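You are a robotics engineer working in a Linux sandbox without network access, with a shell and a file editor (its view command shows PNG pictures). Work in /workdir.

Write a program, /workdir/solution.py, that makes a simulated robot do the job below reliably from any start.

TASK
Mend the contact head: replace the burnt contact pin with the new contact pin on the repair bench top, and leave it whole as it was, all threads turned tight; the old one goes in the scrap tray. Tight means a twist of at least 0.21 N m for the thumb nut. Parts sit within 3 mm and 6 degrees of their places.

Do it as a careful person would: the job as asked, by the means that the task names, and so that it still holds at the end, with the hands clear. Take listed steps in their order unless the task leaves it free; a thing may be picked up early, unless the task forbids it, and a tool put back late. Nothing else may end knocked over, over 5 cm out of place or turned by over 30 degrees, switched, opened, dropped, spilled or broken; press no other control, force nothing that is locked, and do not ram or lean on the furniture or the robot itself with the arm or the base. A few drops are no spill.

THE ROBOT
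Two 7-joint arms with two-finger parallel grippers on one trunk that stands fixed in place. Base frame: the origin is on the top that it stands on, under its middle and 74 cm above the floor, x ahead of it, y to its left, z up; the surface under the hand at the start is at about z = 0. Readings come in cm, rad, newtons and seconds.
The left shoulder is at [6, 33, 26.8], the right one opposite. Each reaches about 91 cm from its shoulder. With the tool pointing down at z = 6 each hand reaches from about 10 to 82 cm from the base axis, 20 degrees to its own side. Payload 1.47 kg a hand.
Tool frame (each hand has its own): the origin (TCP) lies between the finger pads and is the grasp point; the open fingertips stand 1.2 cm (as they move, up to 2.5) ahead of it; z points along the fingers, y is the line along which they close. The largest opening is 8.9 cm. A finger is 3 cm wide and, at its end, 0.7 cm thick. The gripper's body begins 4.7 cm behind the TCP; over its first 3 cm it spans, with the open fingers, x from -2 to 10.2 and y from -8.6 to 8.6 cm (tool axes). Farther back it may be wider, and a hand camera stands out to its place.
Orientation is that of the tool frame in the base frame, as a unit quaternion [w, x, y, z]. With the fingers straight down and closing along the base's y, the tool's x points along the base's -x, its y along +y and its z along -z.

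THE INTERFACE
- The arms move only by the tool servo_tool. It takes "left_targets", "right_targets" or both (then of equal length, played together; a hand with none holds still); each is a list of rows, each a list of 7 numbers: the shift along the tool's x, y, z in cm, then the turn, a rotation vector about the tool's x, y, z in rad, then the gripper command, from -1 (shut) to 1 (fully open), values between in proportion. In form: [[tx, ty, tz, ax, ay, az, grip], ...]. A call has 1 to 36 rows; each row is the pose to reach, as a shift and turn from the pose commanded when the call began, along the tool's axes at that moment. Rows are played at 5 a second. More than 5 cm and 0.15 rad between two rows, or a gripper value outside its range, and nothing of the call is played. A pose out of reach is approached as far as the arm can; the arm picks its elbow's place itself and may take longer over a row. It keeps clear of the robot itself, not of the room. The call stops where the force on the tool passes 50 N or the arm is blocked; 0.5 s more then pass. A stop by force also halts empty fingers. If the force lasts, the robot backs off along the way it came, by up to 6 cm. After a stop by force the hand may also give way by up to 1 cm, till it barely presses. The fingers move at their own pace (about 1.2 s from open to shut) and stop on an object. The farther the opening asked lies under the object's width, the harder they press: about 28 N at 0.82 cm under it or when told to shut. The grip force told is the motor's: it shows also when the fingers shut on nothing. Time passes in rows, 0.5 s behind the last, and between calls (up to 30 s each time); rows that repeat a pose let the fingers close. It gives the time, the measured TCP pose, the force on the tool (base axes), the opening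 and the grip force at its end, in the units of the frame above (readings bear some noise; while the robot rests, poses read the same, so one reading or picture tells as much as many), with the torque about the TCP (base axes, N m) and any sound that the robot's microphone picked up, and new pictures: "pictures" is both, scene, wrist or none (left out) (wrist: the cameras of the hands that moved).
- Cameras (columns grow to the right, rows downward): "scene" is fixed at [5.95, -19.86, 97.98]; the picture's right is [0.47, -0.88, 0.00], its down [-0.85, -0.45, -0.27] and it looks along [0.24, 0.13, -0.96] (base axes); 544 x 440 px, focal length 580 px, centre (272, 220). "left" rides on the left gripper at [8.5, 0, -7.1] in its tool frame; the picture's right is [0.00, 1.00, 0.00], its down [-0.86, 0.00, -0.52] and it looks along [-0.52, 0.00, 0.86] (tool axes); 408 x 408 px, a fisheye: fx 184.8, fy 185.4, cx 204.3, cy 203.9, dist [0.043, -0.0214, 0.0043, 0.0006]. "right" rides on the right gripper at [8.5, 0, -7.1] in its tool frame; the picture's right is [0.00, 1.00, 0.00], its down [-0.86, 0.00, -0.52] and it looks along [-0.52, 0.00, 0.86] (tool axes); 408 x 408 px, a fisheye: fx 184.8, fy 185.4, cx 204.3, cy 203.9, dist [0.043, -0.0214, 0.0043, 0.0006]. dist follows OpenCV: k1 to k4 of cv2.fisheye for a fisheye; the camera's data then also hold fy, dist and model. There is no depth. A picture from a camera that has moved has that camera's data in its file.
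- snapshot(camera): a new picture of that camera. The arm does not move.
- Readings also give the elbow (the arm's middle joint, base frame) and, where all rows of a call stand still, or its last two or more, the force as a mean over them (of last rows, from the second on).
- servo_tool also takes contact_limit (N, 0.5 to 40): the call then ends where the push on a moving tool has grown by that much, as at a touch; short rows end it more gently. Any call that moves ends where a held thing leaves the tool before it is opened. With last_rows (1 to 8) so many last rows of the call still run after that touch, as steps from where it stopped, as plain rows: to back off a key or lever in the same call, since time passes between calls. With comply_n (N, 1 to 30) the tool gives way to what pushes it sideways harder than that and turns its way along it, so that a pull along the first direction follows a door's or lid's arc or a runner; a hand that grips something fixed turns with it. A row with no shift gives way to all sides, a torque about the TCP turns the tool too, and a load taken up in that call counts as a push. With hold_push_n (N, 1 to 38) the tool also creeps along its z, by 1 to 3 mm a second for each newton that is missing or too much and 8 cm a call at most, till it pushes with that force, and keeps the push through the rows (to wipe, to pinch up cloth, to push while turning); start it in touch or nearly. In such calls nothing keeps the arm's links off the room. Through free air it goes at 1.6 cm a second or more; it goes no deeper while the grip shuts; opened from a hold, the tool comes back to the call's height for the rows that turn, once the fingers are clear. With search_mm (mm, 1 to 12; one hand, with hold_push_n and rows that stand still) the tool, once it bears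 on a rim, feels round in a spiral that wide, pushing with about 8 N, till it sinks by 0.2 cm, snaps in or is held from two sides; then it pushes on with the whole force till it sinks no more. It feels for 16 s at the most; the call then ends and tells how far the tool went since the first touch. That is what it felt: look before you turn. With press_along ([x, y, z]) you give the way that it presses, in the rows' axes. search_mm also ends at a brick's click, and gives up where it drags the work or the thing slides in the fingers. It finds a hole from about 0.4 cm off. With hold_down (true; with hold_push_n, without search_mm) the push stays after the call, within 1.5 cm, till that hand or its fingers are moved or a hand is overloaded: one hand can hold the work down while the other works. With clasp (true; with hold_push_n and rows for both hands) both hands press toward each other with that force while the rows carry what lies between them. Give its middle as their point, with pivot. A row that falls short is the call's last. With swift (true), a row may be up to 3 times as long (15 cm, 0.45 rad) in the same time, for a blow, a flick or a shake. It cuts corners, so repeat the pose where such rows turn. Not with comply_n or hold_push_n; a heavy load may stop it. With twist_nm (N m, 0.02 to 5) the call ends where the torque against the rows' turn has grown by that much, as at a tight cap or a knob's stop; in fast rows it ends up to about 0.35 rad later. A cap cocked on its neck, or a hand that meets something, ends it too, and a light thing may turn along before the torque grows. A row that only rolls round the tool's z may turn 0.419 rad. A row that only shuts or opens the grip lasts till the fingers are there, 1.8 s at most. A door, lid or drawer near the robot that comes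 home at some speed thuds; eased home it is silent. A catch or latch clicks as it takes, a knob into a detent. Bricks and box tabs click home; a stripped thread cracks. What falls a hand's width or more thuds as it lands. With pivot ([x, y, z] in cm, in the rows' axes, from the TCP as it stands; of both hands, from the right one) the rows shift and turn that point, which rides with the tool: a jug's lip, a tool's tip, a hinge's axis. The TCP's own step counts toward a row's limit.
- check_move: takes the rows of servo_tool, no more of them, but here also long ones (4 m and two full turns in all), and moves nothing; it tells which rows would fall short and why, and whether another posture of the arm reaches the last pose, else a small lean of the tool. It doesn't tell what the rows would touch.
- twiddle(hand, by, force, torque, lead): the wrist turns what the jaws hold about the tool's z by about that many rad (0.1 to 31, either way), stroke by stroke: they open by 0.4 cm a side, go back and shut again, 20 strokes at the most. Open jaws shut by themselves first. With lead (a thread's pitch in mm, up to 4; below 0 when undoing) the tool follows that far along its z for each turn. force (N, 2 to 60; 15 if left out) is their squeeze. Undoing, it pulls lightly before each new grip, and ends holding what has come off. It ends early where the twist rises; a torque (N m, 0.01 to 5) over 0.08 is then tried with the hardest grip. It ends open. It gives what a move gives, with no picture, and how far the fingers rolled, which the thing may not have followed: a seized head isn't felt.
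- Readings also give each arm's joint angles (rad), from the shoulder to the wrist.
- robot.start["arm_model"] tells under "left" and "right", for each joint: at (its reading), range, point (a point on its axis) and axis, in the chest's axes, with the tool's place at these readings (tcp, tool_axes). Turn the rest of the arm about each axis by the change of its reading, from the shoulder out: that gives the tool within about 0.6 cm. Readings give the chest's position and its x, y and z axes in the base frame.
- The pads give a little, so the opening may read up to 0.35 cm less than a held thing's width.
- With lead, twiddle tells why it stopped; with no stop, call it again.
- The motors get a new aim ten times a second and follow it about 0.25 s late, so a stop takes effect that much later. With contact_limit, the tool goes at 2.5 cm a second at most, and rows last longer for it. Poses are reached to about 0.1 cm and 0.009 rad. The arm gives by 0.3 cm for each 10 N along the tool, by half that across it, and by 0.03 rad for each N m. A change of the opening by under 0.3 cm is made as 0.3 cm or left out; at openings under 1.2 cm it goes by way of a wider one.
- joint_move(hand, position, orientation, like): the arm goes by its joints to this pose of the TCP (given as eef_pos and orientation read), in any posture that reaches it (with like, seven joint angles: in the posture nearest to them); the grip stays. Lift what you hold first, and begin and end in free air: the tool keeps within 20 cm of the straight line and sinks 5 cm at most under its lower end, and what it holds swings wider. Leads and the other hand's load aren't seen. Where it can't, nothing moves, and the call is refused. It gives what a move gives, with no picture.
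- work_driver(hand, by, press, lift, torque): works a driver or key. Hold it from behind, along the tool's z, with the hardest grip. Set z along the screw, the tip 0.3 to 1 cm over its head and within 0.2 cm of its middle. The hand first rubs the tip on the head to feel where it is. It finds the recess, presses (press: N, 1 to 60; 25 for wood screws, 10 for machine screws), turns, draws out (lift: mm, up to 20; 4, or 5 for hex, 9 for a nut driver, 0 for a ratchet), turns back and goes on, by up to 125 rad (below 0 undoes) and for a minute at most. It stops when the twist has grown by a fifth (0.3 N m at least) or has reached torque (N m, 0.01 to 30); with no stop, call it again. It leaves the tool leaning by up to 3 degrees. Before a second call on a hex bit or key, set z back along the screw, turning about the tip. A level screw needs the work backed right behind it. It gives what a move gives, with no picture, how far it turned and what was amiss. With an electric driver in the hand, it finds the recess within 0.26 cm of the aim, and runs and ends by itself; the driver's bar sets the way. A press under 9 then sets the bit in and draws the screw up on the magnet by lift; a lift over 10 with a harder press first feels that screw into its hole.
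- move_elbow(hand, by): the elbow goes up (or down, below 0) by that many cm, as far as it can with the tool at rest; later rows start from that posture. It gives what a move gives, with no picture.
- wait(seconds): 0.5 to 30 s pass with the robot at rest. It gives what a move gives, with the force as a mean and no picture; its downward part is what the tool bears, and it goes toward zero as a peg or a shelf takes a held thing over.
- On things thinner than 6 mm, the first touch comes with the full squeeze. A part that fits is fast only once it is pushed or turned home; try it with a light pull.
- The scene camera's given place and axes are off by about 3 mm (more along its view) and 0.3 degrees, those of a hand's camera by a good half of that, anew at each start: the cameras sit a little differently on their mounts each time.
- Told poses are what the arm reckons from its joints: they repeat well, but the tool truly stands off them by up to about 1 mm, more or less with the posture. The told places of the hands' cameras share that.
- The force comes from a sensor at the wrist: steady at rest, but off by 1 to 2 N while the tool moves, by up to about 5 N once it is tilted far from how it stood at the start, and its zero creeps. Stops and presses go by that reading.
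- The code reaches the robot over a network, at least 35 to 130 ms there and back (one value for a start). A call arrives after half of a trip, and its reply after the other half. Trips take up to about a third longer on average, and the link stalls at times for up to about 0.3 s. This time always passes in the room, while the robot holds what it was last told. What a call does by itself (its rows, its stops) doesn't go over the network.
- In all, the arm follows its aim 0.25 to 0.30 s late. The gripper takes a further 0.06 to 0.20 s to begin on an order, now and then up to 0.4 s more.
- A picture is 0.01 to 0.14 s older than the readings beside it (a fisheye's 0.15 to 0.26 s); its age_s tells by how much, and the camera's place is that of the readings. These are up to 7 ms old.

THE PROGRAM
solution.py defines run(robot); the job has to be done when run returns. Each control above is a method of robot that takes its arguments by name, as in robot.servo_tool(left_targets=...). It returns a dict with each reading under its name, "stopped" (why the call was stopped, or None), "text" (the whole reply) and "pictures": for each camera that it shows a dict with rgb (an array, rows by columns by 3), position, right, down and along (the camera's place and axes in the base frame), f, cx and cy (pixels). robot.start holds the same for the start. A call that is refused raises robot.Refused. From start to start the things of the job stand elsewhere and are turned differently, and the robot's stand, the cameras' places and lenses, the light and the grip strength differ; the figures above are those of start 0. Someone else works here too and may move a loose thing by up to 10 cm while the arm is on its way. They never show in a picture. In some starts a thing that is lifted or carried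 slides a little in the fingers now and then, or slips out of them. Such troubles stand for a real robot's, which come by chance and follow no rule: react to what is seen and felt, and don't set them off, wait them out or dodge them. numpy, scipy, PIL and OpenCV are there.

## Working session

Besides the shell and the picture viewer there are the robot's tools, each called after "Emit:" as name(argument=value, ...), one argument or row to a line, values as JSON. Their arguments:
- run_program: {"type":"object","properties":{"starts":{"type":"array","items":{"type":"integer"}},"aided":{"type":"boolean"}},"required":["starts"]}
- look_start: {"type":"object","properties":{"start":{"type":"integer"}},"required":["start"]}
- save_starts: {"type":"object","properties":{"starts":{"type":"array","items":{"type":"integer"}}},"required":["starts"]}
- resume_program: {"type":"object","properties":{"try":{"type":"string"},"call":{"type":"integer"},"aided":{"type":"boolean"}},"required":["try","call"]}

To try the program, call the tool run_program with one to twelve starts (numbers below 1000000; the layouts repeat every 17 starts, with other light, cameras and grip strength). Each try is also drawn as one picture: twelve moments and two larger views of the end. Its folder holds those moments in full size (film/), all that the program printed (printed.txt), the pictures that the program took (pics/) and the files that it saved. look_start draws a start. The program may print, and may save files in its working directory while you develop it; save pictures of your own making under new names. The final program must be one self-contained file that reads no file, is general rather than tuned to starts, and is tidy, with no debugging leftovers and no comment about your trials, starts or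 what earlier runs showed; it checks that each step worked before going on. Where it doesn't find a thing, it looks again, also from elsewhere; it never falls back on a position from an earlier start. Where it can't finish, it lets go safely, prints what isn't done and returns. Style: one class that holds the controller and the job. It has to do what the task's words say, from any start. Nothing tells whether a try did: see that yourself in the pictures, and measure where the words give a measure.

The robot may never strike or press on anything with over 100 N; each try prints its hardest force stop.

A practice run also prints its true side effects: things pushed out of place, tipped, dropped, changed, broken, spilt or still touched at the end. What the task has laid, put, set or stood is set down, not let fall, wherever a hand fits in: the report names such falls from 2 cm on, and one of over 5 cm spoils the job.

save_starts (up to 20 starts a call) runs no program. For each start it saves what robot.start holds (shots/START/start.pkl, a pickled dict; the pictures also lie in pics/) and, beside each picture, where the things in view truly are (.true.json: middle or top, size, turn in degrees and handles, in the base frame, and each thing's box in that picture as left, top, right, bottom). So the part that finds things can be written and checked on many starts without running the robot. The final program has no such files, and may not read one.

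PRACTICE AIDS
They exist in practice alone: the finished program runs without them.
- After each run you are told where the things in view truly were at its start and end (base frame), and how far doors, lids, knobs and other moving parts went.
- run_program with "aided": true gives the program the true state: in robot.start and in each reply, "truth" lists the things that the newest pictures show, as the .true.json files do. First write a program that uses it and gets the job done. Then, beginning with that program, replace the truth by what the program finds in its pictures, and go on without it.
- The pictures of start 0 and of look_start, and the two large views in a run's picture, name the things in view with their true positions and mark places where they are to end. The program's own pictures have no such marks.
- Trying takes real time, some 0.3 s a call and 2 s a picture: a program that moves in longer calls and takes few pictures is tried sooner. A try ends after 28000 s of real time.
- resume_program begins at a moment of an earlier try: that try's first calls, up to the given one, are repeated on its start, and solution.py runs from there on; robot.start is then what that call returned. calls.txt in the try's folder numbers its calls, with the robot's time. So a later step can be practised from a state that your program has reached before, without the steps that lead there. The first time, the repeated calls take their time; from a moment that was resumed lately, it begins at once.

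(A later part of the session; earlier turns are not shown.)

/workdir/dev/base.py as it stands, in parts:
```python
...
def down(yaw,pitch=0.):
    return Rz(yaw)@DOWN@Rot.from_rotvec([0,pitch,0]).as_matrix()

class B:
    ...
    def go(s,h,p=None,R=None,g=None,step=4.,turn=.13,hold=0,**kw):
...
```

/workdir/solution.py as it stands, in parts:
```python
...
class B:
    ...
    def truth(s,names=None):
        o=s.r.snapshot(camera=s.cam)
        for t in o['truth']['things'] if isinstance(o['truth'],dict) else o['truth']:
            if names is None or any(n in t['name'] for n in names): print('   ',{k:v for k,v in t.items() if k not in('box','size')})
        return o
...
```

```bash
cd /workdir; cat $(ls -d runs/* | tail -1)/printed.txt | cut -c1-100
```

```text
go right [ 35. -15.  30.] -> [35.04, -15.02, 30.02] [0.0, -0.681, 0.732, 0.001] F [0.5, -0.1, 0.3] T
go right [ 30. -15.  25.] -> [34.12, -14.99, 29.15] [0.0, 0.815, -0.58, -0.002] F [0.0, 0.1, 0.3] T 
3.0 6 -50 az -1.57 r 17 XXXXXXXXXXXXXXX (row 1: the arm would meet the robot's body; short by 0.5 cm
3.0 6 -14 az 1.57 r 19 X...........X.. (row 1: the arm would meet the robot's body; short by 5.0 cm
3.0 6 -8 az 1.57 r 25 X...........X.. (row 1: the arm would meet the robot's body; short by 8.6 cm
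3.0 6 10 az 1.57 r 43 X...........X.. (row 1: the arm would meet the robot's body; short by 25.5 c
3.0 6 16 az 1.57 r 49 X...........X.. (row 1: the arm would meet the robot's body; short by 31.4 c
3.0 6 24 az 1.57 r 57 XXXXXXXXXXXXXXX (row 1: the arm would meet the robot's body; short by 39.3 c
3.0 10 -50 az -1.34 r 17 XXXX..........X (row 1: the arm would meet the robot's body; short by 0.5 c
3.0 10 -14 az 1.36 r 19 ....XXXXXXXXX.. (row 1: the arm would meet the robot's body; short by 5.0 cm
3.0 10 -8 az 1.41 r 25 X...........X.. (row 1: the arm would meet the robot's body; short by 8.6 cm
3.0 10 -2 az 1.44 r 31 X...........X.. (row 1: the arm would meet the robot's body; short by 13.9 c
3.0 10 4 az 1.46 r 37 ............X.. (row 1: the arm would meet the robot's body; short by 19.6 c
3.0 10 10 az 1.48 r 43 ............X.. (row 1: the arm would meet the robot's body; short by 25.5 c
3.0 10 16 az 1.49 r 49 X...........X.. (row 1: the arm would meet the robot's body; short by 31.4 c
3.0 10 24 az 1.50 r 57 XXXXXXXXXXXXXXX (row 1: the arm would meet the robot's body; short by 39.3 c
3.0 14 -50 az -1.13 r 19 XXXXXXXXXX...XX (row 1: the arm would meet the robot's body; short by 0.5 c
3.0 14 -20 az 1.02 r 15 .....XXXXXXXXXX (row 2: the arm would meet the robot's body; short by 9.0 cm
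3.0 14 -14 az 1.17 r 21 XXXXX........XX (row 1: the arm would meet the robot's body; short by 5.0 cm
3.0 14 -8 az 1.26 r 26 X............XX (row 1: the arm would meet the robot's body; short by 8.6 cm
3.0 14 -2 az 1.32 r 32 X............XX (row 1: the arm would meet the robot's body; short by 13.9 c
3.0 14 4 az 1.36 r 38 ............X.. (row 1: the arm would meet the robot's body; short by 19.6 c
3.0 14 10 az 1.39 r 44 ............X.. (row 1: the arm would meet the robot's body; short by 25.5 c
3.0 14 16 az 1.41 r 50 X...........X.. (row 1: the arm would meet the robot's body; short by 31.4 c
3.0 14 24 az 1.43 r 58 XXXXXXXXXXXXXXX (row 1: the arm would meet the robot's body; short by 39.3 c
3.0 18 -50 az -0.96 r 21 XXXXXXXXXX.XXXX (row 1: the arm would meet the robot's body; short by 0.5 c
3.0 18 -42 az -0.64 r 15 XXX.........XXX (row 8: joint 7 at its end (1 is at the shoulder); short by
3.0 18 -20 az 0.83 r 18 ......XXXXXXXXX (row 2: the arm would meet the robot's body; short by 4.6 cm
3.0 18 -14 az 1.01 r 22 XX...X.......XX (row 1: the arm would meet the robot's body; short by 5.0 cm
3.0 18 -8 az 1.12 r 28 X............XX (row 1: the arm would meet the robot's body; short by 8.6 cm
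3.0 18 -2 az 1.20 r 33 X............XX (row 1: the arm would meet the robot's body; short by 13.9 c
3.0 18 4 az 1.26 r 39 .............XX (row 1: the arm would meet the robot's body; short by 19.6 c
3.0 18 10 az 1.30 r 45 ...X.........XX (row 1: the arm would meet the robot's body; short by 25.5 c
3.0 18 16 az 1.33 r 50 XXX..........XX (row 1: the arm would meet the robot's body; short by 31.4 c
3.0 18 24 az 1.36 r 58 X...........X.. (row 1: the arm would meet the robot's body; short by 39.3 c
3.0 22 -50 az -0.82 r 23 XXXXXXXXXXXXXXX (row 1: the arm would meet the robot's body; short by 0.5 c
3.0 22 -42 az -0.51 r 18 XXXXXX.....XXXX (row 7: joint 7 at its end (1 is at the shoulder); short by
3.0 22 -34 az -0.06 r 16 X.........XXXXX (row 6: joint 2, 7 at its end (1 is at the shoulder); short
3.0 22 -26 az 0.41 r 17 ........XXXXXXX (row 4: joint 7 at its end (1 is at the shoulder); short by 
3.0 22 -20 az 0.68 r 21 ......XXXXXXXXX (row 3: the arm would meet the robot's body; short by 19.0 c
3.0 22 -14 az 0.87 r 25 .....XXXXXXXXXX (row 1: the arm would meet the robot's body; short by 5.0 cm
3.0 22 -8 az 1.00 r 30 X............XX (row 1: the arm would meet the robot's body; short by 8.6 cm
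3.0 22 -2 az 1.09 r 35 X............XX (row 1: the arm would meet the robot's body; short by 13.9 c
3.0 22 4 az 1.16 r 40 .............XX (row 1: the arm would meet the robot's body; short by 19.6 c
3.0 22 10 az 1.21 r 46 .............XX (row 1: the arm would meet the robot's body; short by 25.5 c
3.0 22 16 az 1.26 r 52 .............XX (row 1: the arm would meet the robot's body; short by 31.4 c
3.0 22 24 az 1.30 r 59 X............XX (row 1: the arm would meet the robot's body; short by 39.3 c
3.0 26 -50 az -0.70 r 26 XXXXXXXXXXXXXXX (row 1: the arm would meet the robot's body; short by 0.5 c
3.0 26 -42 az -0.42 r 22 XXXXX......XXXX (row 7: joint 7 at its end (1 is at the shoulder); short by
3.0 26 -34 az -0.05 r 20 X.........XXXXX (row 6: joint 2, 7 at its end (1 is at the shoulder); short
3.0 26 -26 az 0.34 r 21 ........XXXXXXX (row 4: joint 2, 7 at its end (1 is at the shoulder); short 
3.0 26 -20 az 0.58 r 24 ......XXXXXXXXX (row 3: joint 2, 7 at its end (1 is at the shoulder); short 
3.0 26 -14 az 0.76 r 28 .....XXXXXXXXXX (row 1: the arm would meet the robot's body; short by 5.0 cm
3.0 26 -8 az 0.90 r 32 ....XXXXXXXXXXX (row 1: the arm would meet the robot's body; short by 8.6 cm
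3.0 26 -2 az 1.00 r 37 X............XX (row 1: the arm would meet the robot's body; short by 13.9 c
3.0 26 4 az 1.08 r 42 .............XX (row 1: the arm would meet the robot's body; short by 19.6 c
3.0 26 10 az 1.14 r 47 .............XX (row 1: the arm would meet the robot's body; short by 25.5 c
3.0 26 16 az 1.18 r 53 .............XX (row 1: the arm would meet the robot's body; short by 31.4 c
3.0 26 24 az 1.23 r 60 .............XX (row 1: the arm would meet the robot's body; short by 39.3 c
10.0 6 -50 az -1.57 r 17 XXXXXXXXXXXXXXX (row 1: the arm would meet the robot's body; short by 0.5 c
10.0 6 -14 az 1.57 r 19 X...........X.. (row 1: the arm would meet the robot's body; short by 5.0 cm
10.0 6 -8 az 1.57 r 25 X...........X.. (row 1: the arm would meet the robot's body; short by 8.6 cm
10.0 6 10 az 1.57 r 43 X...........X.. (row 1: the arm would meet the robot's body; short by 25.5 c
10.0 6 16 az 1.57 r 49 XXXXXXXXXXXXXXX (row 1: the arm would meet the robot's body; short by 31.4 c
10.0 6 24 az 1.57 r 57 XXXXXXXXXXXXXXX (row 1: the arm would meet the robot's body; short by 39.3 c
10.0 10 -50 az -1.34 r 17 XXXX..........X (row 1: the arm would meet the robot's body; short by 0.5 
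10.0 10 -14 az 1.36 r 19 ....XXXXXXXXX.. (row 1: the arm would meet the robot's body; short by 5.0 c
10.0 10 -8 az 1.41 r 25 X...........X.. (row 1: the arm would meet the robot's body; short by 8.6 cm
10.0 10 -2 az 1.44 r 31 X...........X.. (row 1: the arm would meet the robot's body; short by 13.9 c
10.0 10 4 az 1.46 r 37 ............X.. (row 1: the arm would meet the robot's body; short by 19.6 c
10.0 10 10 az 1.48 r 43 X...........X.. (row 1: the arm would meet the robot's body; short by 25.5 c
10.0 10 16 az 1.49 r 49 X...........X.. (row 1: the arm would meet the robot's body; short by 31.4 c
10.0 10 24 az 1.50 r 57 XXXXXXXXXXXXXXX (row 1: the arm would meet the robot's body; short by 39.3 c
10.0 14 -50 az -1.13 r 19 XXXXXXXXXX...XX (row 1: the arm would meet the robot's body; short by 0.5 
10.0 14 -20 az 1.02 r 15 .....XXXXXXXXXX (row 2: the arm would meet the robot's body; short by 9.0 c
10.0 14 -14 az 1.17 r 21 X............XX (row 1: the arm would meet the robot's body; short by 5.0 c
10.0 14 -8 az 1.26 r 26 X............XX (row 1: the arm would meet the robot's body; short by 8.6 cm
10.0 14 -2 az 1.32 r 32 X............XX (row 1: the arm would meet the robot's body; short by 13.9 c
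10.0 14 4 az 1.36 r 38 ............X.. (row 1: the arm would meet the robot's body; short by 19.6 c
10.0 14 10 az 1.39 r 44 ............X.. (row 1: the arm would meet the robot's body; short by 25.5 c
10.0 14 16 az 1.41 r 50 X...........X.. (row 1: the arm would meet the robot's body; short by 31.4 c
10.0 14 24 az 1.43 r 58 XXXXXXXXXXXXXXX (row 1: the arm would meet the robot's body; short by 39.3 c
10.0 18 -50 az -0.96 r 21 XXXXXXXXX...XXX (row 1: the arm would meet the robot's body; short by 0.5 
10.0 18 -42 az -0.64 r 15 XXX.........XXX (row 8: joint 2, 7 at its end (1 is at the shoulder); shor
10.0 18 -20 az 0.83 r 18 ......XXXXXXXXX (row 2: the arm would meet the robot's body; short by 4.6 c
10.0 18 -14 az 1.01 r 22 .....XXXXXXXXXX (row 1: the arm would meet the robot's body; short by 5.0 c
10.0 18 -8 az 1.12 r 28 X............XX (row 1: the arm would meet the robot's body; short by 8.6 cm
10.0 18 -2 az 1.20 r 33 X............XX (row 1: the arm would meet the robot's body; short by 13.9 c
10.0 18 4 az 1.26 r 39 .............XX (row 1: the arm would meet the robot's body; short by 19.6 c
10.0 18 10 az 1.30 r 45 ...X.........XX (row 1: the arm would meet the robot's body; short by 25.5 c
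10.0 18 16 az 1.33 r 50 XX...........XX (row 1: the arm would meet the robot's body; short by 31.4 c
10.0 18 24 az 1.36 r 58 X...........X.. (row 1: the arm would meet the robot's body; short by 39.3 c
10.0 22 -50 az -0.82 r 23 XXXXXXXXXXXXXXX (row 1: the arm would meet the robot's body; short by 0.5 
10.0 22 -42 az -0.51 r 18 XX..........XXX (row 8: joint 2, 7 at its end (1 is at the shoulder); shor
10.0 22 -34 az -0.06 r 16 X.........XXXXX (row 6: joint 2, 7 at its end (1 is at the shoulder); shor
10.0 22 -26 az 0.41 r 17 ........XXXXXXX (row 4: joint 2, 7 at its end (1 is at the shoulder); short
10.0 22 -20 az 0.68 r 21 ......XXXXXXXXX (row 3: the arm would meet the robot's body; short by 12.0 
10.0 22 -14 az 0.87 r 25 .....XXXXXXXXXX (row 1: the arm would meet the robot's body; short by 5.0 c
10.0 22 -8 az 1.00 r 30 X.X..........XX (row 1: the arm would meet the robot's body; short by 8.6 cm
10.0 22 -2 az 1.09 r 35 X............XX (row 1: the arm would meet the robot's body; short by 13.9 c
10.0 22 4 az 1.16 r 40 ...X.........XX (row 1: the arm would meet the robot's body; short by 19.6 c
10.0 22 10 az 1.21 r 46 .............XX (row 1: the arm would meet the robot's body; short by 25.5 c
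10.0 22 16 az 1.26 r 52 .............XX (row 1: the arm would meet the robot's body; short by 31.4 c
10.0 22 24 az 1.30 r 59 X............XX (row 1: the arm would meet the robot's body; short by 39.3 c
10.0 26 -50 az -0.70 r 26 XXXXXXXXXXXXXXX (row 1: the arm would meet the robot's body; short by 0.5 
10.0 26 -42 az -0.42 r 22 XX..........XXX (row 8: joint 2, 7 at its end (1 is at the shoulder); shor
10.0 26 -34 az -0.05 r 20 X.........XXXXX (row 6: joint 2, 7 at its end (1 is at the shoulder); shor
10.0 26 -26 az 0.34 r 21 ........XXXXXXX (row 4: joint 2, 7 at its end (1 is at the shoulder); short
10.0 26 -20 az 0.58 r 24 .......XXXXXXXX (row 3: joint 2, 7 at its end (1 is at the shoulder); short
10.0 26 -14 az 0.76 r 28 ......XXXXXXXXX (row 1: the arm would meet the robot's body; short by 5.0 c
10.0 26 -8 az 0.90 r 32 .....XXXXXXXXXX (row 1: the arm would meet the robot's body; short by 8.6 cm
10.0 26 -2 az 1.00 r 37 X.X..........XX (row 1: the arm would meet the robot's body; short by 13.9 c
10.0 26 4 az 1.08 r 42 .............XX (row 1: the arm would meet the robot's body; short by 19.6 c
10.0 26 10 az 1.14 r 47 XXXX.........XX (row 1: the arm would meet the robot's body; short by 25.5 c
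10.0 26 16 az 1.18 r 53 .............XX (row 1: the arm would meet the robot's body; short by 31.4 c
10.0 26 24 az 1.23 r 60 X............XX (row 1: the arm would meet the robot's body; short by 39.3 c
```

```bash
cd /workdir; cat > dev/e5.py <<'EOF'
import re
def run(robot):
    b=B(robot); h='right'; b.cam=h
    def row(p,yaw):
        return [*map(float,b.R[h].T@(np.array(p,float)-b.p[h])),*map(float,Rot.from_matrix(b.R[h].T@down(yaw)).as_rotvec()),0.]
    b.go(h,[40,-5,30],down(-1.4)); b.go(h,[30,-12,25],down(3.14+.7))
    A=np.arange(-7,8)*.4
    for z in (3.,10.):
      for y in (-46,-36,-26,-20,-14,-8,-2,4,10,18):
        line=[]
        for x in (6,10,14,18,22):
            if np.hypot(x-6,y+33)<14 or np.hypot(x,y)<10: line.append(' '*15); continue
            p=[x,y,z]; az=np.arctan2(p[1]+33,p[0]-6)
            ok={}
            for seq in (A[7:],A[7::-1]):
                rows=[row([26,y,22],np.arctan2(y+33,20)+np.pi),row([p[0],p[1],22],az+np.pi)]+[row(p,az+np.pi+a) for a in seq]
                o=robot.check_move(right_targets=rows); t=o['text']
                bad=set(map(int,re.findall(r'\d+',t.split('(')[0])))
                for i,a in enumerate(seq): ok[round(a,1)]=i+3 not in bad
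            line.append(''.join('.' if ok[round(a,1)] else 'X' for a in A))
        print(z,'%4d'%y,' | '.join(line))
EOF
cat dev/base.py dev/e5.py > solution.py
```

```text
(no output)
```

Emit:
run_program(
  starts=[2],
  aided=true,
)

```text
start 2: the program ran to its end; ended at 21 s after 146 calls; force stops 0; side effects: none; picture: runs/008_start2/film.png
truly, at the start (base frame, cm): contact pin middle [20.8, 16.8, 6.3], turned -90.0 degrees; contact pin middle [20.8, 14.0, 6.3], turned -90.0 degrees; contact pin middle [19.0, -16.0, 3.1], turned 9.0 degrees; guide bar middle [20.8, 14.0, 6.1], turned -90.0 degrees; clamp bar middle [20.8, 14.0, 7.0], turned -90.0 degrees; thumb nut middle [20.8, 21.6, 8.1], turned -90.0 degrees; thumb nut middle [20.8, 6.4, 8.1], turned -90.0 degrees; burnt contact pin middle [20.8, 11.2, 6.3], turned -90.0 degrees; scrap tray top [31.8, 35.0, 0.4], turned -90.0 degrees; leaflet middle [56.1, 21.9, 13.3], turned -91.0 degrees; scrap tray middle [31.8, 35.0, 1.3], turned -90.0 degrees; contact head body middle [20.8, 14.0, 4.6], turned -90.0 degrees
truly, at the end (base frame, cm): contact pin middle [20.8, 16.8, 6.3], turned -90.0 degrees; contact pin middle [20.8, 14.0, 6.3], turned -90.0 degrees; contact pin middle [19.0, -16.0, 3.1], turned 9.0 degrees; guide bar middle [20.8, 14.0, 6.1], turned -90.0 degrees; clamp bar middle [20.8, 14.0, 7.0], turned -90.0 degrees; thumb nut middle [20.8, 21.6, 8.1], turned -90.0 degrees; thumb nut middle [20.8, 6.4, 8.1], turned -90.0 degrees; burnt contact pin middle [20.8, 11.2, 6.3], turned -90.0 degrees; scrap tray top [31.8, 35.0, 0.4], turned -90.0 degrees; contact head body middle [20.8, 14.0, 4.6], turned -90.0 degrees; scrap tray middle [31.8, 35.0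, 1.3], turned -90.0 degrees; leaflet middle [56.1, 21.9, 13.3], turned -91.0 degrees
go right [40. -5. 30.] -> [40.01, -5.02, 29.98] [-0.001, 0.643, 0.766, -0.001] F [0.3, 0.3, -0.2] T [-0.04, 0.04, -0.01] gap 8.88 0.0 J [0.572, -0.129, 0.108, 1.976, 0.017, 1.299, -1.068] None
go right [ 30. -12.  25.] -> [30.02, -12.04, 25.02] [-0.001, 0.94, 0.342, -0.001] F [0.4, 0.2, 0.3] T [-0.04, 0.06, 0.01] gap 8.88 0.1 J [0.457, -0.55, 0.218, 2.47, 0.124, 1.216, -0.098] None
3.0  -46                 |                 | XXXXXXXXXXXXXXX | XXX............ | .XX............
3.0  -36                 |                 |                 |                 | XXXXXXXXXXXXXXX
3.0  -26                 |                 |                 |                 | XX.............
3.0  -20                 |                 | XXXXXXXXXXXXXXX | XX............. | ...............
3.0  -14 X............XX | X.............X | ..............X | ............... | ...............
3.0   -8 XXXXXXX.XXXXXXX | ..........XXXXX | ............... | ............... | ...............
3.0   -2                 | XXXXXXXXXXXXXXX | ............... | ............... | ...............
3.0    4                 | XX......XXXXXXX | ............... | ............... | ...............
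3.0   10 XX.....X..XXXXX | .......X.....X. | ............... | ............... | ...............
3.0   18 XXXXXXXXXXXXXXX | XXXXXXXXXXXXXXX | XXXXXXXXXXXXXXX | ............... | ...............
10.0  -46                 |                 | XXXX.......XXXX | .XX............ | .XX............
10.0  -36                 |                 |                 |                 | XX............X
10.0  -26                 |                 |                 |                 | ...............
10.0  -20                 |                 | XX............X | ............... | ...............
10.0  -14 .............XX | ............... | ............... | ............... | ...............
10.0   -8 .........XXXXX. | ............... | ............... | ............... | ...............
10.0   -2                 | ...........XXX. | ............... | ............... | ...............
10.0    4                 | ............... | ............... | ............... | ...............
10.0   10 .......XXXXXXX. | .......X.....X. | ............... | ............... | ...............
10.0   18 XXXXXXXXXXXXXXX | XXXXXXXXXXXXXXX | XXXXXXXXXXXXXXX | ............... | ...............
```

```bash
cd /workdir; head -3 $(ls -d runs/* | tail -1)/printed.txt | cut -c1-250
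```

```text
go right [40. -5. 30.] -> [40.01, -5.02, 29.98] [-0.001, 0.643, 0.766, -0.001] F [0.3, 0.3, -0.2] T [-0.04, 0.04, -0.01] gap 8.88 0.0 J [0.572, -0.129, 0.108, 1.976, 0.017, 1.299, -1.068] None
go right [ 30. -12.  25.] -> [30.02, -12.04, 25.02] [-0.001, 0.94, 0.342, -0.001] F [0.4, 0.2, 0.3] T [-0.04, 0.06, 0.01] gap 8.88 0.1 J [0.457, -0.55, 0.218, 2.47, 0.124, 1.216, -0.098] None
3.0  -46                 |                 | XXXXXXXXXXXXXXX | XXX............ | .XX............
```

```bash
cd /workdir; cat > dev/m.py <<'EOF'
import numpy as np, cv2, pickle, re
from scipy.spatial.transform import Rotation as Rot
UP=np.array([0,0,1.])
SH={'left':np.array([6.,33.]),'right':np.array([6.,-33.])}
OPEN=8.88; TIP=2.46
def wrap(a): return (a+np.pi)%(2*np.pi)-np.pi
def rotz(a): return Rot.from_rotvec([0,0,a]).as_matrix()
def facing(h): return rotz(h)@np.diag([1.,-1,-1])
class M:
    def __init__(s,robot):
        s.robot=robot; s.now=robot.start; s.p={}; s.R={}; s.gap={}; s.log=[]
        for h in SH: s.sync(h); s.gap[h]=s.now[h+'_finger_gap']
        s.hand='right'
    def sync(s,h):
        s.p[h]=np.array(s.now[h+'_eef_pos'],float); q=s.now[h+'_orientation']; s.R[h]=Rot.from_quat([*q[1:],q[0]]).as_matrix()
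    def az(s,p): return np.arctan2(*(np.asarray(p)[:2]-SH[s.hand])[::-1])
    def heading(s): R=s.R[s.hand]; return np.arctan2(R[1,0],R[0,0])
    def rho(s): return wrap(s.heading()-s.az(s.p[s.hand]))
    def say(s,tag):
        o=s.now;h=s.hand
        print('%6.1f'%o['clock'],tag,o[h+'_eef_pos'],'F',o[h+'_ft_force'],'T',o[h+'_wrist_torque'],'gap',o[h+'_finger_gap'],o[h+'_grasp_force'],'J7 %.2f el %.0f'%(o[h+'_joint angles'][6],o[h+'_elbow'][2]),o['stopped'] or '',*[ (k,v) for k,v in o.items() if not k.startswith(('left','right','chest','truth','pict','text','clock','stopped'))])
    def play(s,poses,gap=None,tag='',**kw):
        h=s.hand; gap=s.gap[h] if gap is None else gap; g=float(np.clip(2*gap/OPEN-1,-1,1))
        while poses:
            part=poses[:36]; rows=[]; last=np.zeros(3)
            for p,R in part:
                w=Rot.from_matrix(s.R[h].T@R).as_rotvec(); n=np.linalg.norm(w)
                if n>1e-6:
                    alt=w*(1-2*np.pi/n)
                    if np.linalg.norm(alt-last)<np.linalg.norm(w-last): w=alt
                if np.linalg.norm(w)>6.0: break
                rows.append([*map(float,s.R[h].T@(p-s.p[h])),*map(float,w),g]); last=w
            part=part[:len(rows)]; poses=poses[len(rows):]
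            s.now=s.robot.servo_tool(**{h+'_targets':rows},**kw); s.gap[h]=gap
            if tag: s.say(tag)
            if s.now['stopped'] or 'hold_push_n' in kw or 'comply_n' in kw:
                s.sync(h)
                if s.now['stopped']: return False
            else: s.p[h],s.R[h]=part[-1]
        return True
    def move(s,p=None,R=None,gap=None,step=3.,hold=0,tag='move',**kw):
        h=s.hand; p0,R0=s.p[h],s.R[h]; p=p0 if p is None else np.array(p,float); R=R0 if R is None else R
        w=Rot.from_matrix(R0.T@R).as_rotvec(); n=int(max(1,np.ceil(np.linalg.norm(p-p0)/step),np.ceil(np.linalg.norm(w)/.14)))
        poses=[(p0+(p-p0)*k/n,R0@Rot.from_rotvec(w*k/n).as_matrix()) for k in range(1,n+1)]
        return s.play(poses+poses[-1:]*hold,gap,tag,**kw)
    def roll(s,by,rise=0.,gap=None,pre=0,hold=0,step=.41,tag='roll',**kw):
        h=s.hand; n=int(max(1,np.ceil(abs(by)/step)))
        poses=[(s.p[h]+UP*rise*k/n,rotz(by*k/n)@s.R[h]) for k in range(n+1)]
        return s.play(poses[:1]*pre+poses[1:]+poses[-1:]*hold,gap,tag,**kw)
    def travel(s,p,heading,z=15.,gap=None):
        h=s.hand; p=np.array(p,float)
        if s.p[h][2]<z-.1: s.move([*s.p[h][:2],z],facing(s.heading()),tag='')
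        p0=s.p[h]; r0,r1=[np.linalg.norm(q[:2]-SH[h]) for q in(p0,p)]; a0,a1=s.az(p0),s.az(p); h0,h1=a0+s.rho(),a1+wrap(heading-a1)
        z1=max(z,p[2])
        n=int(max(1,np.ceil(np.linalg.norm([r1-r0,(a1-a0)*max(r0,r1),z1-p0[2]])/3.5),np.ceil(abs(h1-h0)/.14)))
        poses=[]
        for t in np.linspace(0,1,n+1)[1:]:
            a=a0+(a1-a0)*t; poses.append((np.array([*(SH[h]+(r0+(r1-r0)*t)*np.array([np.cos(a),np.sin(a)])),p0[2]+(z1-p0[2])*t]),facing(h0+(h1-h0)*t)))
        ok=s.play(poses,gap,'travel')
        if ok and p[2]<z: ok=s.move(p,tag='')
        return ok
    def look(s,tag='',names=()):
        o=s.robot.snapshot(camera=s.hand); c=o['pictures'][s.hand]; h=s.hand
        s.truth=o.get('truth',[]); s.truth=s.truth['things'] if isinstance(s.truth,dict) else s.truth
        s.log.append(dict(tag=tag,cam=c,truth=s.truth,hand=h,p=o[h+'_eef_pos'],q=o[h+'_orientation'],gap=o[h+'_finger_gap'],J=o[h+'_joint angles']))
        for t in s.truth:
            if any(n in t['name'] for n in names) and 'centre' in t: print('      ',tag,t['name'],t['centre'],t['yaw'],t['tilt'])
        return c
    def force(s): return np.array(s.now[s.hand+'_ft_force'])
    def save(s): pickle.dump(s.log,open('log.pkl','wb'))
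EOF
cat > dev/j1.py <<'EOF'
def run(robot):
    s=M(robot)
    try: job(s)
    finally: s.save()
def job(s):
    c=np.array([26,-17.8,0]); a=np.radians(-45); u=np.array([np.cos(a),np.sin(a),0]); v=np.array([-np.sin(a),np.cos(a),0])
    P=lambda x,y,z: c+x*u+y*v+z*UP
    s.hand='left'; s.travel([6+26*np.cos(-.8),33+26*np.sin(-.8),50],-.8-2.3,z=35,gap=2)
    s.hand=h='right'
    s.travel(P(5,0,30),s.az(P(5,0,0))-2.6); s.look('survey')
    for hd in (a,a+np.pi/2,a+np.pi):
        d=np.array([np.cos(hd),np.sin(hd),0]); s.travel(c+UP*15-2*d,hd); s.look('calib')
    parks=[P(20,-8,0),P(20,-15,0)]; seats=[]
    for k,x in enumerate((-7.6,7.6)):
        n=P(x,0,0); az=s.az(n)
        s.travel(n+13*UP,az-2.7,z=13,gap=4.4); s.look('nut_above')
        s.move(n+10.05*UP,contact_limit=5); s.move(gap=2.2,hold=3,tag='grip'); s.look('nut_grip')
        if k==0:
            for i in range(8): s.roll(.02,hold=1,tag='break')
            s.roll(-.16)
        for i in range(12):
            s.roll(5.4,.107+.2,2.2,pre=1,hold=2)
            if s.force()[2]>-1.5: break
            s.roll(-5.4,-.2,3.9,pre=1,tag='')
        s.move(s.p[h]+UP*3.5); s.look('nut_held',['nut'])
        s.travel(parks[k]+UP*4,s.az(parks[k])+1.,z=14); s.look('nut_carry',['nut'])
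        s.move(parks[k]+UP*2.,contact_limit=3,step=.3); s.move(gap=4.4); s.move(s.p[h]+UP*6); s.look('nut_parked',['nut'])
    bars=[(6.6,2.6,P(29,-5,0)),(5.6,3.4,P(37,-5,0))]
    for z,w,park in bars:
        s.travel(P(0,0,13),a,z=13,gap=w+1.2); s.look('bar_above',['bar'])
        s.move(P(0,0,z+TIP+.13),contact_limit=4); s.move(gap=w-.9,hold=3,tag='grip'); s.look('bar_grip',['bar'])
        s.move(P(0,0,13.5),step=.5,contact_limit=8,hold=2); s.look('bar_held',['bar','pin'])
        s.travel(park+UP*4,a+np.pi/2,z=14); s.look('bar_carry',['bar'])
        s.move(park+UP*2.,contact_limit=3,step=.3); s.move(gap=w+1.4); s.move(s.p[h]+UP*8); s.look('bar_parked',['bar'])
    for hd in (a,a+np.pi/2,a+np.pi):
        d=np.array([np.cos(hd),np.sin(hd),0]); s.travel(c+UP*14-2*d,hd,z=14); s.look('bare')
    s.travel(P(2.8,0,14),a,z=14,gap=2.6); s.look('pin_above',['pin'])
    s.move(P(2.8,0,9.),contact_limit=4); s.move(gap=0,hold=3,tag='grip'); s.look('pin_grip',['pin'])
    s.move(P(2.8,0,12),step=.5,contact_limit=10,hold=2); s.look('pin_held',['pin']);s.move(P(2.8,0,16.5)); s.look('pin_held',['pin'])
    t=P(-21,11,0)
    s.travel(t+UP*8,s.az(t)+np.pi/2,z=16.5); s.look('tray',['burnt'])
    s.move(t+UP*5.,contact_limit=3,step=.3); s.move(gap=3); s.move(s.p[h]+UP*8); s.look('pin_tray',['burnt'])
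    for hd in (a+np.pi/2,a):
        d=np.array([np.cos(hd),np.sin(hd),0]); s.travel(P(2.8,0,13)-2*d,hd,z=14); s.look('socket')
    n=np.array([45.5,-11.5,0])
    s.travel(n+UP*11,a,z=14,gap=3.5); s.look('new_above',['pin'])
    s.move(n+UP*5.8,contact_limit=4); s.look('new_at'); s.move(gap=0,hold=3,tag='grip'); s.look('new_grip',['pin'])
    s.move(n+UP*10); s.look('new_held',['pin'])
    s.travel(P(2.8,0,11.5),a,z=16.5); s.look('new_over',['pin'])
    s.move(P(2.8,0,8.7),contact_limit=4,step=.2); s.look('new_in',['pin'])
EOF
cat dev/m.py dev/j1.py > solution.py
```

```text
(no output)
```

Emit:
run_program(
  starts=[0],
  aided=true,
)

```text
start 0: the program crashed; ended at 6 s after 4 calls; force stops 0; side effects: none; picture: runs/009_start0/film.png
truly, at the start (base frame, cm): contact pin middle [24.0, -15.8, 6.3], turned -45.0 degrees; contact pin middle [26.0, -17.8, 6.3], turned -45.0 degrees; contact pin middle [45.5, -11.5, 3.1], turned -67.0 degrees; guide bar middle [26.0, -17.8, 6.1], turned -45.0 degrees; clamp bar middle [26.0, -17.8, 7.0], turned -45.0 degrees; thumb nut middle [20.6, -12.4, 8.1], turned -45.0 degrees; thumb nut middle [31.4, -23.2, 8.1], turned -45.0 degrees; burnt contact pin middle [28.0, -19.8, 6.3], turned -45.0 degrees; scrap tray top [19.0, 4.8, 0.4], turned -45.0 degrees; leaflet middle [55.3, 3.8, 13.3], turned -49.0 degrees; contact head body middle [26.0, -17.8, 4.6], turned -45.0 degrees; scrap tray middle [19.0, 4.8, 1.3], turned -45.0 degrees
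truly, at the end (base frame, cm): contact pin middle [24.0, -15.8, 6.3], turned -45.0 degrees; contact pin middle [26.0, -17.8, 6.3], turned -45.0 degrees; contact pin middle [45.5, -11.5, 3.1], turned -67.0 degrees; guide bar middle [26.0, -17.8, 6.1], turned -45.0 degrees; clamp bar middle [26.0, -17.8, 7.0], turned -45.0 degrees; thumb nut middle [20.6, -12.4, 8.1], turned -45.0 degrees; thumb nut middle [31.4, -23.2, 8.1], turned -45.0 degrees; burnt contact pin middle [28.0, -19.8, 6.3], turned -45.0 degrees; scrap tray top [19.0, 4.8, 0.4], turned -45.0 degrees; contact head body middle [26.0, -17.8, 4.6], turned -45.0 degrees; scrap tray middle [19.0, 4.8, 1.3], turned -45.0 degrees; leaflet middle [55.3, 3.8, 13.3], turned -49.0 degrees
   3.7 travel [24.04, 14.41, 49.95] F [0.3, -0.2, 0.0] T [0.03, 0.04, -0.01] gap 1.96 0.1 J7 -2.45 el 54 
   6.3 travel [29.5, -21.36, 29.94] F [0.1, -0.1, -0.3] T [0.01, 0.04, 0.0] gap 8.88 0.0 J7 2.04 el 47 
Traceback (most recent call last):
  File "solution.py", line 73, in run
    try: job(s)
         ~~~^^^
  File "solution.py", line 80, in job
    s.travel(P(5,0,30),s.az(P(5,0,0))-2.6); s.look('survey')
                                            ~~~~~~^^^^^^^^^^
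  File "solution.py", line 65, in look
    s.log.append(dict(tag=tag,cam=c,truth=s.truth,hand=h,p=o[h+'_eef_pos'],q=o[h+'_orientation'],gap=o[h+'_finger_gap'],J=o[h+'_joint angles']))
                                                           ~^^^^^^^^^^^^^^
KeyError: 'right_eef_pos'
```

```bash
cd /workdir; R=$(ls -d runs/* | tail -1); ls $R; grep -v "travel\|^       " $R/printed.txt | cut -c1-210 | head -70
```

```text
calls.txt
film
film.png
log.pkl
pics
printed.txt
solution.py
Traceback (most recent call last):
  File "solution.py", line 73, in run
    try: job(s)
  File "solution.py", line 80, in job
  File "solution.py", line 65, in look
    s.log.append(dict(tag=tag,cam=c,truth=s.truth,hand=h,p=o[h+'_eef_pos'],q=o[h+'_orientation'],gap=o[h+'_finger_gap'],J=o[h+'_joint angles']))
KeyError: 'right_eef_pos'
```

```bash
cd /workdir; python3 - <<'EOF'
s=open('dev/m.py').read()
s=s.replace("o=s.robot.snapshot(camera=s.hand); c=o['pictures'][s.hand]; h=s.hand\n        s.truth=o.get('truth',[])","s.now=o=s.robot.wait(seconds=.5); sn=s.robot.snapshot(camera=s.hand); c=sn['pictures'][s.hand]; h=s.hand\n        s.truth=sn.get('truth',[])")
open('dev/m.py','w').write(s)
EOF
cat dev/m.py dev/j1.py > solution.py
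```

```text
(no output)
```

Emit:
run_program(
  starts=[0],
  aided=true,
)

```text
start 0: the program ran to its end; ended at 273 s after 181 calls; force stops 0; side effects: ch base was pushed out of place; ch pin2 is still touched; picture: runs/010_start0/film.png
truly, at the start (base frame, cm): contact pin middle [24.0, -15.8, 6.3], turned -45.0 degrees; contact pin middle [26.0, -17.8, 6.3], turned -45.0 degrees; contact pin middle [45.5, -11.5, 3.1], turned -67.0 degrees; guide bar middle [26.0, -17.8, 6.1], turned -45.0 degrees; clamp bar middle [26.0, -17.8, 7.0], turned -45.0 degrees; thumb nut middle [20.6, -12.4, 8.1], turned -45.0 degrees; thumb nut middle [31.4, -23.2, 8.1], turned -45.0 degrees; burnt contact pin middle [28.0, -19.8, 6.3], turned -45.0 degrees; scrap tray top [19.0, 4.8, 0.4], turned -45.0 degrees; leaflet middle [55.3, 3.8, 13.3], turned -49.0 degrees; contact head body middle [26.0, -17.8, 4.6], turned -45.0 degrees; scrap tray middle [19.0, 4.8, 1.3], turned -45.0 degrees
truly, at the end (base frame, cm): contact pin middle [28.0, -32.4, 7.0], turned -84.0 degrees; contact pin middle [28.4, -35.2, 7.0], turned -79.0 degrees; contact pin middle [28.0, -19.8, 6.0], turned -67.0 degrees; guide bar middle [28.4, -35.2, 6.8], turned -82.0 degrees; clamp bar middle [28.2, -35.2, 7.7], turned -82.0 degrees; thumb nut middle [34.8, -37.5, 0.9], turned 163.0 degrees; thumb nut middle [29.2, -42.8, 8.9], turned 123.0 degrees; burnt contact pin middle [28.7, -38.0, 7.0], turned -87.0 degrees; scrap tray top [19.0, 4.8, 0.4], turned -45.0 degrees; contact head body middle [28.6, -35.2, 5.3], turned -82.0 degrees; scrap tray middle [19.0, 4.8, 1.3], turned -45.0 degrees; leaflet middle [55.3, 3.8, 13.3], turned -49.0 degrees
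n [28.7, -38.0, 7.0] -87.0 7
 229.4 travel [18.84, 4.9, 16.28] F [0.5, -0.1, 0.3] T [0.02, 0.1, 0.0] gap 0.0 23.1 J7 -1.62 el 56 
       tray burnt contact pin [28.7, -38.0, 7.0] -87.0 7
 234.2 move [18.87, 4.81, 4.8] F [0.4, -0.2, 0.3] T [0.02, 0.07, 0.01] gap 0.0 23.3 J7 -1.49 el 55 
 235.6 move [18.87, 4.81, 4.79] F [0.4, -0.2, 0.2] T [0.02, 0.06, 0.0] gap 3.0 0.1 J7 -1.49 el 55 
 236.8 move [18.83, 4.81, 12.78] F [0.7, 0.1, 0.1] T [-0.03, 0.12, 0.0] gap 3.0 0.2 J7 -1.60 el 56 
       pin_tray burnt contact pin [28.7, -38.0, 7.0] -87.0 7
 242.2 travel [26.46, -21.13, 13.81] F [0.4, -0.3, 0.3] T [0.03, 0.06, -0.01] gap 3.0 0.1 J7 -0.41 el 51 
 247.9 travel [26.52, -18.36, 13.89] F [0.3, -0.3, 0.0] T [0.03, 0.05, 0.0] gap 3.0 0.1 J7 0.99 el 50 
 252.3 travel [45.47, -11.48, 13.93] F [0.3, 0.0, -0.1] T [-0.01, 0.06, 0.0] gap 3.48 0.0 J7 1.35 el 56 
       new_above contact pin [28.0, -32.4, 7.0] -84.0 7
       new_above contact pin [28.4, -35.2, 7.0] -79.0 7
       new_above contact pin [45.5, -11.5, 3.1] -67.0 0
       new_above burnt contact pin [28.7, -38.0, 7.0] -87.0 7
 256.8 move [45.41, -11.46, 5.72] F [0.3, -0.3, 0.1] T [0.03, 0.07, 0.01] gap 3.48 0.1 J7 1.57 el 53 
 260.1 grip [45.38, -11.47, 5.63] F [0.3, -0.2, 0.2] T [0.02, 0.07, 0.0] gap 1.2 27.7 J7 1.58 el 53 
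       new_grip contact pin [28.0, -32.4, 7.0] -84.0 7
       new_grip contact pin [28.4, -35.2, 7.0] -79.0 7
       new_grip contact pin [45.5, -11.5, 3.1] -67.0 0
       new_grip burnt contact pin [28.7, -38.0, 7.0] -87.0 7
 262.1 move [45.36, -11.51, 9.84] F [0.4, -0.2, -0.5] T [0.03, 0.08, -0.02] gap 1.2 27.6 J7 1.46 el 55 
       new_held contact pin [28.0, -32.4, 7.0] -84.0 7
       new_held contact pin [28.4, -35.2, 7.0] -79.0 7
       new_held contact pin [45.4, -11.5, 7.3] -67.0 0
       new_held burnt contact pin [28.7, -38.0, 7.0] -87.0 7
 266.2 travel [27.89, -19.75, 16.31] F [0.3, -0.2, -0.3] T [0.02, 0.05, 0.0] gap 1.2 28.0 J7 0.90 el 49 
       new_over contact pin [28.0, -32.4, 7.0] -84.0 7
       new_over contact pin [28.4, -35.2, 7.0] -79.0 7
       new_over contact pin [28.0, -19.8, 8.8] -67.0 0
       new_over burnt contact pin [28.7, -38.0, 7.0] -87.0 7
 271.8 move [27.93, -19.79, 8.53] F [0.4, -0.1, -0.4] T [0.0, 0.07, 0.0] gap 1.2 27.9 J7 0.89 el 52 
       new_in contact pin [28.0, -32.4, 7.0] -84.0 7
       new_in contact pin [28.4, -35.2, 7.0] -79.0 7
       new_in contact pin [28.0, -19.8, 6.0] -67.0 0
       new_in burnt contact pin [28.7, -38.0, 7.0] -87.0 7
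```

```bash
cd /workdir; R=$(ls -d runs/* | tail -1); ls $R; grep -v "travel\|^       " $R/printed.txt | cut -c1-230 | head -75
```

```text
calls.txt
film
film.png
log.pkl
pics
printed.txt
solution.py
  28.6 move [20.68, -12.44, 10.0] F [0.1, 0.2, 0.2] T [-0.03, 0.01, 0.0] gap 4.44 0.1 J7 2.04 el 47 
  30.6 grip [20.66, -12.44, 10.01] F [-0.2, -0.1, 0.2] T [-0.04, -0.15, 0.06] gap 2.92 22.0 J7 2.04 el 47 
  32.6 break [20.66, -12.44, 10.0] F [-0.4, 0.3, 0.8] T [-0.02, -0.05, -0.03] gap 2.92 21.9 J7 2.03 el 47 
  33.6 break [20.66, -12.44, 10.0] F [-0.8, -0.5, 0.8] T [-0.01, -0.18, 0.01] gap 2.92 21.7 J7 2.01 el 47 
  34.6 break [20.66, -12.44, 10.0] F [1.0, 0.3, 0.1] T [-0.06, 0.17, -0.05] gap 2.92 21.0 J7 1.99 el 47 
  35.6 break [20.66, -12.44, 10.0] F [0.7, 0.6, 0.1] T [-0.04, 0.2, -0.08] gap 2.92 21.9 J7 1.97 el 47 
  36.5 break [20.66, -12.44, 10.0] F [-0.8, -0.8, 1.3] T [-0.02, -0.16, 0.01] gap 2.92 21.2 J7 1.96 el 47 
  37.5 break [20.66, -12.44, 10.0] F [1.3, 1.1, 0.2] T [-0.08, 0.21, -0.07] gap 2.92 21.1 J7 1.94 el 47 
  38.5 break [20.66, -12.44, 10.0] F [-1.2, -0.7, 1.7] T [0.02, -0.14, -0.02] gap 2.92 21.2 J7 1.92 el 47 
  39.5 break [20.66, -12.44, 10.0] F [1.2, 1.0, 0.0] T [-0.07, 0.18, -0.04] gap 2.92 21.4 J7 1.90 el 47 
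  40.2 roll [20.66, -12.44, 9.99] F [-0.2, -0.1, 0.2] T [-0.05, -0.14, 0.11] gap 2.92 21.9 J7 2.04 el 47 
  44.2 roll [20.63, -12.5, 10.13] F [-2.5, 0.1, -2.4] T [0.02, 0.05, -0.02] gap 2.92 21.4 J7 -2.67 el 54 
  52.4 roll [20.67, -12.45, 10.26] F [1.1, 1.1, -4.8] T [0.01, 0.03, 0.03] gap 2.96 21.6 J7 -2.67 el 54 
  61.4 roll [20.67, -12.44, 10.34] F [0.7, 1.4, -5.8] T [-0.01, 0.0, 0.0] gap 3.0 21.6 J7 -2.65 el 54 
  70.0 roll [20.67, -12.46, 10.47] F [1.0, 1.3, -6.1] T [0.03, 0.01, 0.03] gap 2.96 22.4 J7 -2.64 el 54 
  79.0 roll [20.66, -12.45, 10.57] F [0.7, 1.5, -3.9] T [0.01, 0.01, 0.0] gap 2.92 21.7 J7 -2.63 el 54 
  87.9 roll [20.68, -12.45, 10.73] F [1.2, 1.7, -5.9] T [0.02, 0.0, -0.01] gap 2.96 21.9 J7 -2.62 el 54 
  96.7 roll [20.68, -12.41, 11.02] F [0.4, -0.1, -0.4] T [-0.03, 0.06, 0.0] gap 3.0 22.0 J7 -2.62 el 54 
  97.7 move [20.63, -12.49, 14.52] F [0.4, 0.1, -0.4] T [-0.02, 0.05, -0.01] gap 3.0 21.8 J7 -2.62 el 52 
 107.9 move [34.58, -37.64, 2.64] F [0.4, 0.3, 0.6] T [0.01, 0.06, -0.01] gap 3.0 21.7 J7 -0.95 el 56 stopped in row 7 (right hand): the force on the tool changed by as much as was asked; the commanded pose now lies on the row's l
 109.1 move [34.58, -37.64, 2.63] F [0.3, 0.0, 0.2] T [0.01, 0.06, 0.0] gap 4.36 0.0 J7 -0.95 el 56 
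 110.2 move [34.53, -37.62, 8.65] F [0.3, 0.2, 0.3] T [-0.03, 0.06, 0.01] gap 4.36 0.1 J7 -0.91 el 56 
 120.3 move [31.36, -23.12, 10.03] F [0.2, 0.2, 0.2] T [-0.03, 0.03, -0.01] gap 4.36 0.1 J7 2.29 el 53 
 122.3 grip [31.42, -23.2, 10.06] F [2.4, -2.8, 0.2] T [-0.02, 0.08, 0.03] gap 3.0 21.9 J7 2.29 el 53 
 127.3 roll [31.42, -23.21, 10.16] F [4.2, -2.4, -1.2] T [-0.02, -0.01, -0.04] gap 3.0 21.5 J7 -2.52 el 55 
 128.3 move [30.94, -23.2, 13.13] F [-1.9, 1.8, -13.2] T [-0.1, 0.11, 0.01] gap 3.08 23.3 J7 -2.51 el 54 
 137.8 move [29.55, -42.58, 12.29] F [0.1, 0.0, 0.9] T [-0.03, 0.05, 0.0] gap 2.2 0.1 J7 -0.88 el 53 stopped in row 8 (right hand): the force on the tool changed by as much as was asked; the commanded pose now lies on the row's li
 138.9 move [29.55, -42.58, 12.27] F [0.4, 0.1, 0.3] T [-0.03, 0.08, 0.0] gap 4.4 0.2 J7 -0.88 el 53 
 139.9 move [29.49, -42.51, 18.35] F [0.4, 0.0, 0.2] T [-0.02, 0.06, -0.01] gap 4.4 0.0 J7 -0.87 el 51 
 146.8 move [25.9, -17.83, 9.15] F [0.4, 0.3, 0.3] T [-0.04, 0.07, -0.01] gap 3.8 0.2 J7 0.98 el 52 
 148.7 grip [25.9, -17.83, 9.16] F [0.3, 0.1, 0.3] T [-0.02, 0.06, 0.0] gap 1.68 0.0 J7 0.98 el 52 
 152.6 move [25.99, -17.78, 13.49] F [0.2, 0.0, 0.2] T [-0.02, 0.04, -0.01] gap 1.68 0.1 J7 0.99 el 50 
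 162.1 move [43.02, -41.84, 2.54] F [0.3, 0.1, 0.8] T [-0.01, 0.05, 0.0] gap 1.68 0.0 J7 -1.01 el 55 stopped in row 7 (right hand): the force on the tool changed by as much as was asked; the commanded pose now lies on the row's li
 163.4 move [42.92, -41.87, 2.56] F [0.3, 0.0, 0.2] T [-0.01, 0.05, 0.01] gap 4.0 0.1 J7 -1.02 el 55 
 164.6 move [42.96, -41.8, 10.64] F [0.6, 0.1, 0.6] T [-0.04, 0.09, 0.0] gap 4.0 0.2 J7 -1.01 el 57 
 173.3 move [25.75, -17.88, 8.2] F [0.4, 0.0, 0.2] T [0.0, 0.07, -0.01] gap 4.6 0.1 J7 1.00 el 52 
 175.1 grip [25.76, -17.87, 8.2] F [0.4, 0.0, 0.2] T [-0.01, 0.07, 0.0] gap 2.48 0.1 J7 1.00 el 52 
 179.3 move [25.77, -17.87, 13.58] F [0.3, -0.1, 0.1] T [0.01, 0.05, -0.01] gap 2.48 0.1 J7 1.02 el 50 
 189.0 move [48.58, -47.46, 2.56] F [0.1, 0.1, 0.9] T [0.03, 0.06, 0.01] gap 2.48 0.0 J7 -1.12 el 53 stopped in row 7 (right hand): the force on the tool changed by as much as was asked; the commanded pose now lies on the row's li
 190.2 move [48.57, -47.46, 2.55] F [0.3, -0.1, 0.2] T [0.02, 0.06, 0.0] gap 4.8 0.1 J7 -1.12 el 53 
 191.4 move [48.48, -47.48, 10.52] F [0.3, 0.1, 0.1] T [0.0, 0.06, 0.0] gap 4.8 0.0 J7 -1.12 el 55 
 215.2 move [27.93, -19.77, 8.83] F [0.3, -0.2, 0.2] T [0.03, 0.06, -0.01] gap 2.6 0.0 J7 1.01 el 54 
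 217.2 grip [27.92, -19.77, 8.83] F [0.4, -0.2, 0.2] T [0.01, 0.06, 0.0] gap 0.0 22.7 J7 1.01 el 54 
 220.5 move [27.92, -19.78, 11.83] F [0.5, -0.2, 0.0] T [0.02, 0.07, 0.0] gap 0.0 22.8 J7 1.01 el 52 
 222.5 move [27.89, -19.79, 16.39] F [0.3, -0.3, 0.0] T [0.01, 0.04, -0.01] gap 0.0 23.6 J7 1.01 el 51 
 234.2 move [18.87, 4.81, 4.8] F [0.4, -0.2, 0.3] T [0.02, 0.07, 0.01] gap 0.0 23.3 J7 -1.49 el 55 
 235.6 move [18.87, 4.81, 4.79] F [0.4, -0.2, 0.2] T [0.02, 0.06, 0.0] gap 3.0 0.1 J7 -1.49 el 55 
 236.8 move [18.83, 4.81, 12.78] F [0.7, 0.1, 0.1] T [-0.03, 0.12, 0.0] gap 3.0 0.2 J7 -1.60 el 56 
 256.8 move [45.41, -11.46, 5.72] F [0.3, -0.3, 0.1] T [0.03, 0.07, 0.01] gap 3.48 0.1 J7 1.57 el 53 
 260.1 grip [45.38, -11.47, 5.63] F [0.3, -0.2, 0.2] T [0.02, 0.07, 0.0] gap 1.2 27.7 J7 1.58 el 53 
 262.1 move [45.36, -11.51, 9.84] F [0.4, -0.2, -0.5] T [0.03, 0.08, -0.02] gap 1.2 27.6 J7 1.46 el 55 
 271.8 move [27.93, -19.79, 8.53] F [0.4, -0.1, -0.4] T [0.0, 0.07, 0.0] gap 1.2 27.9 J7 0.89 el 52 
```

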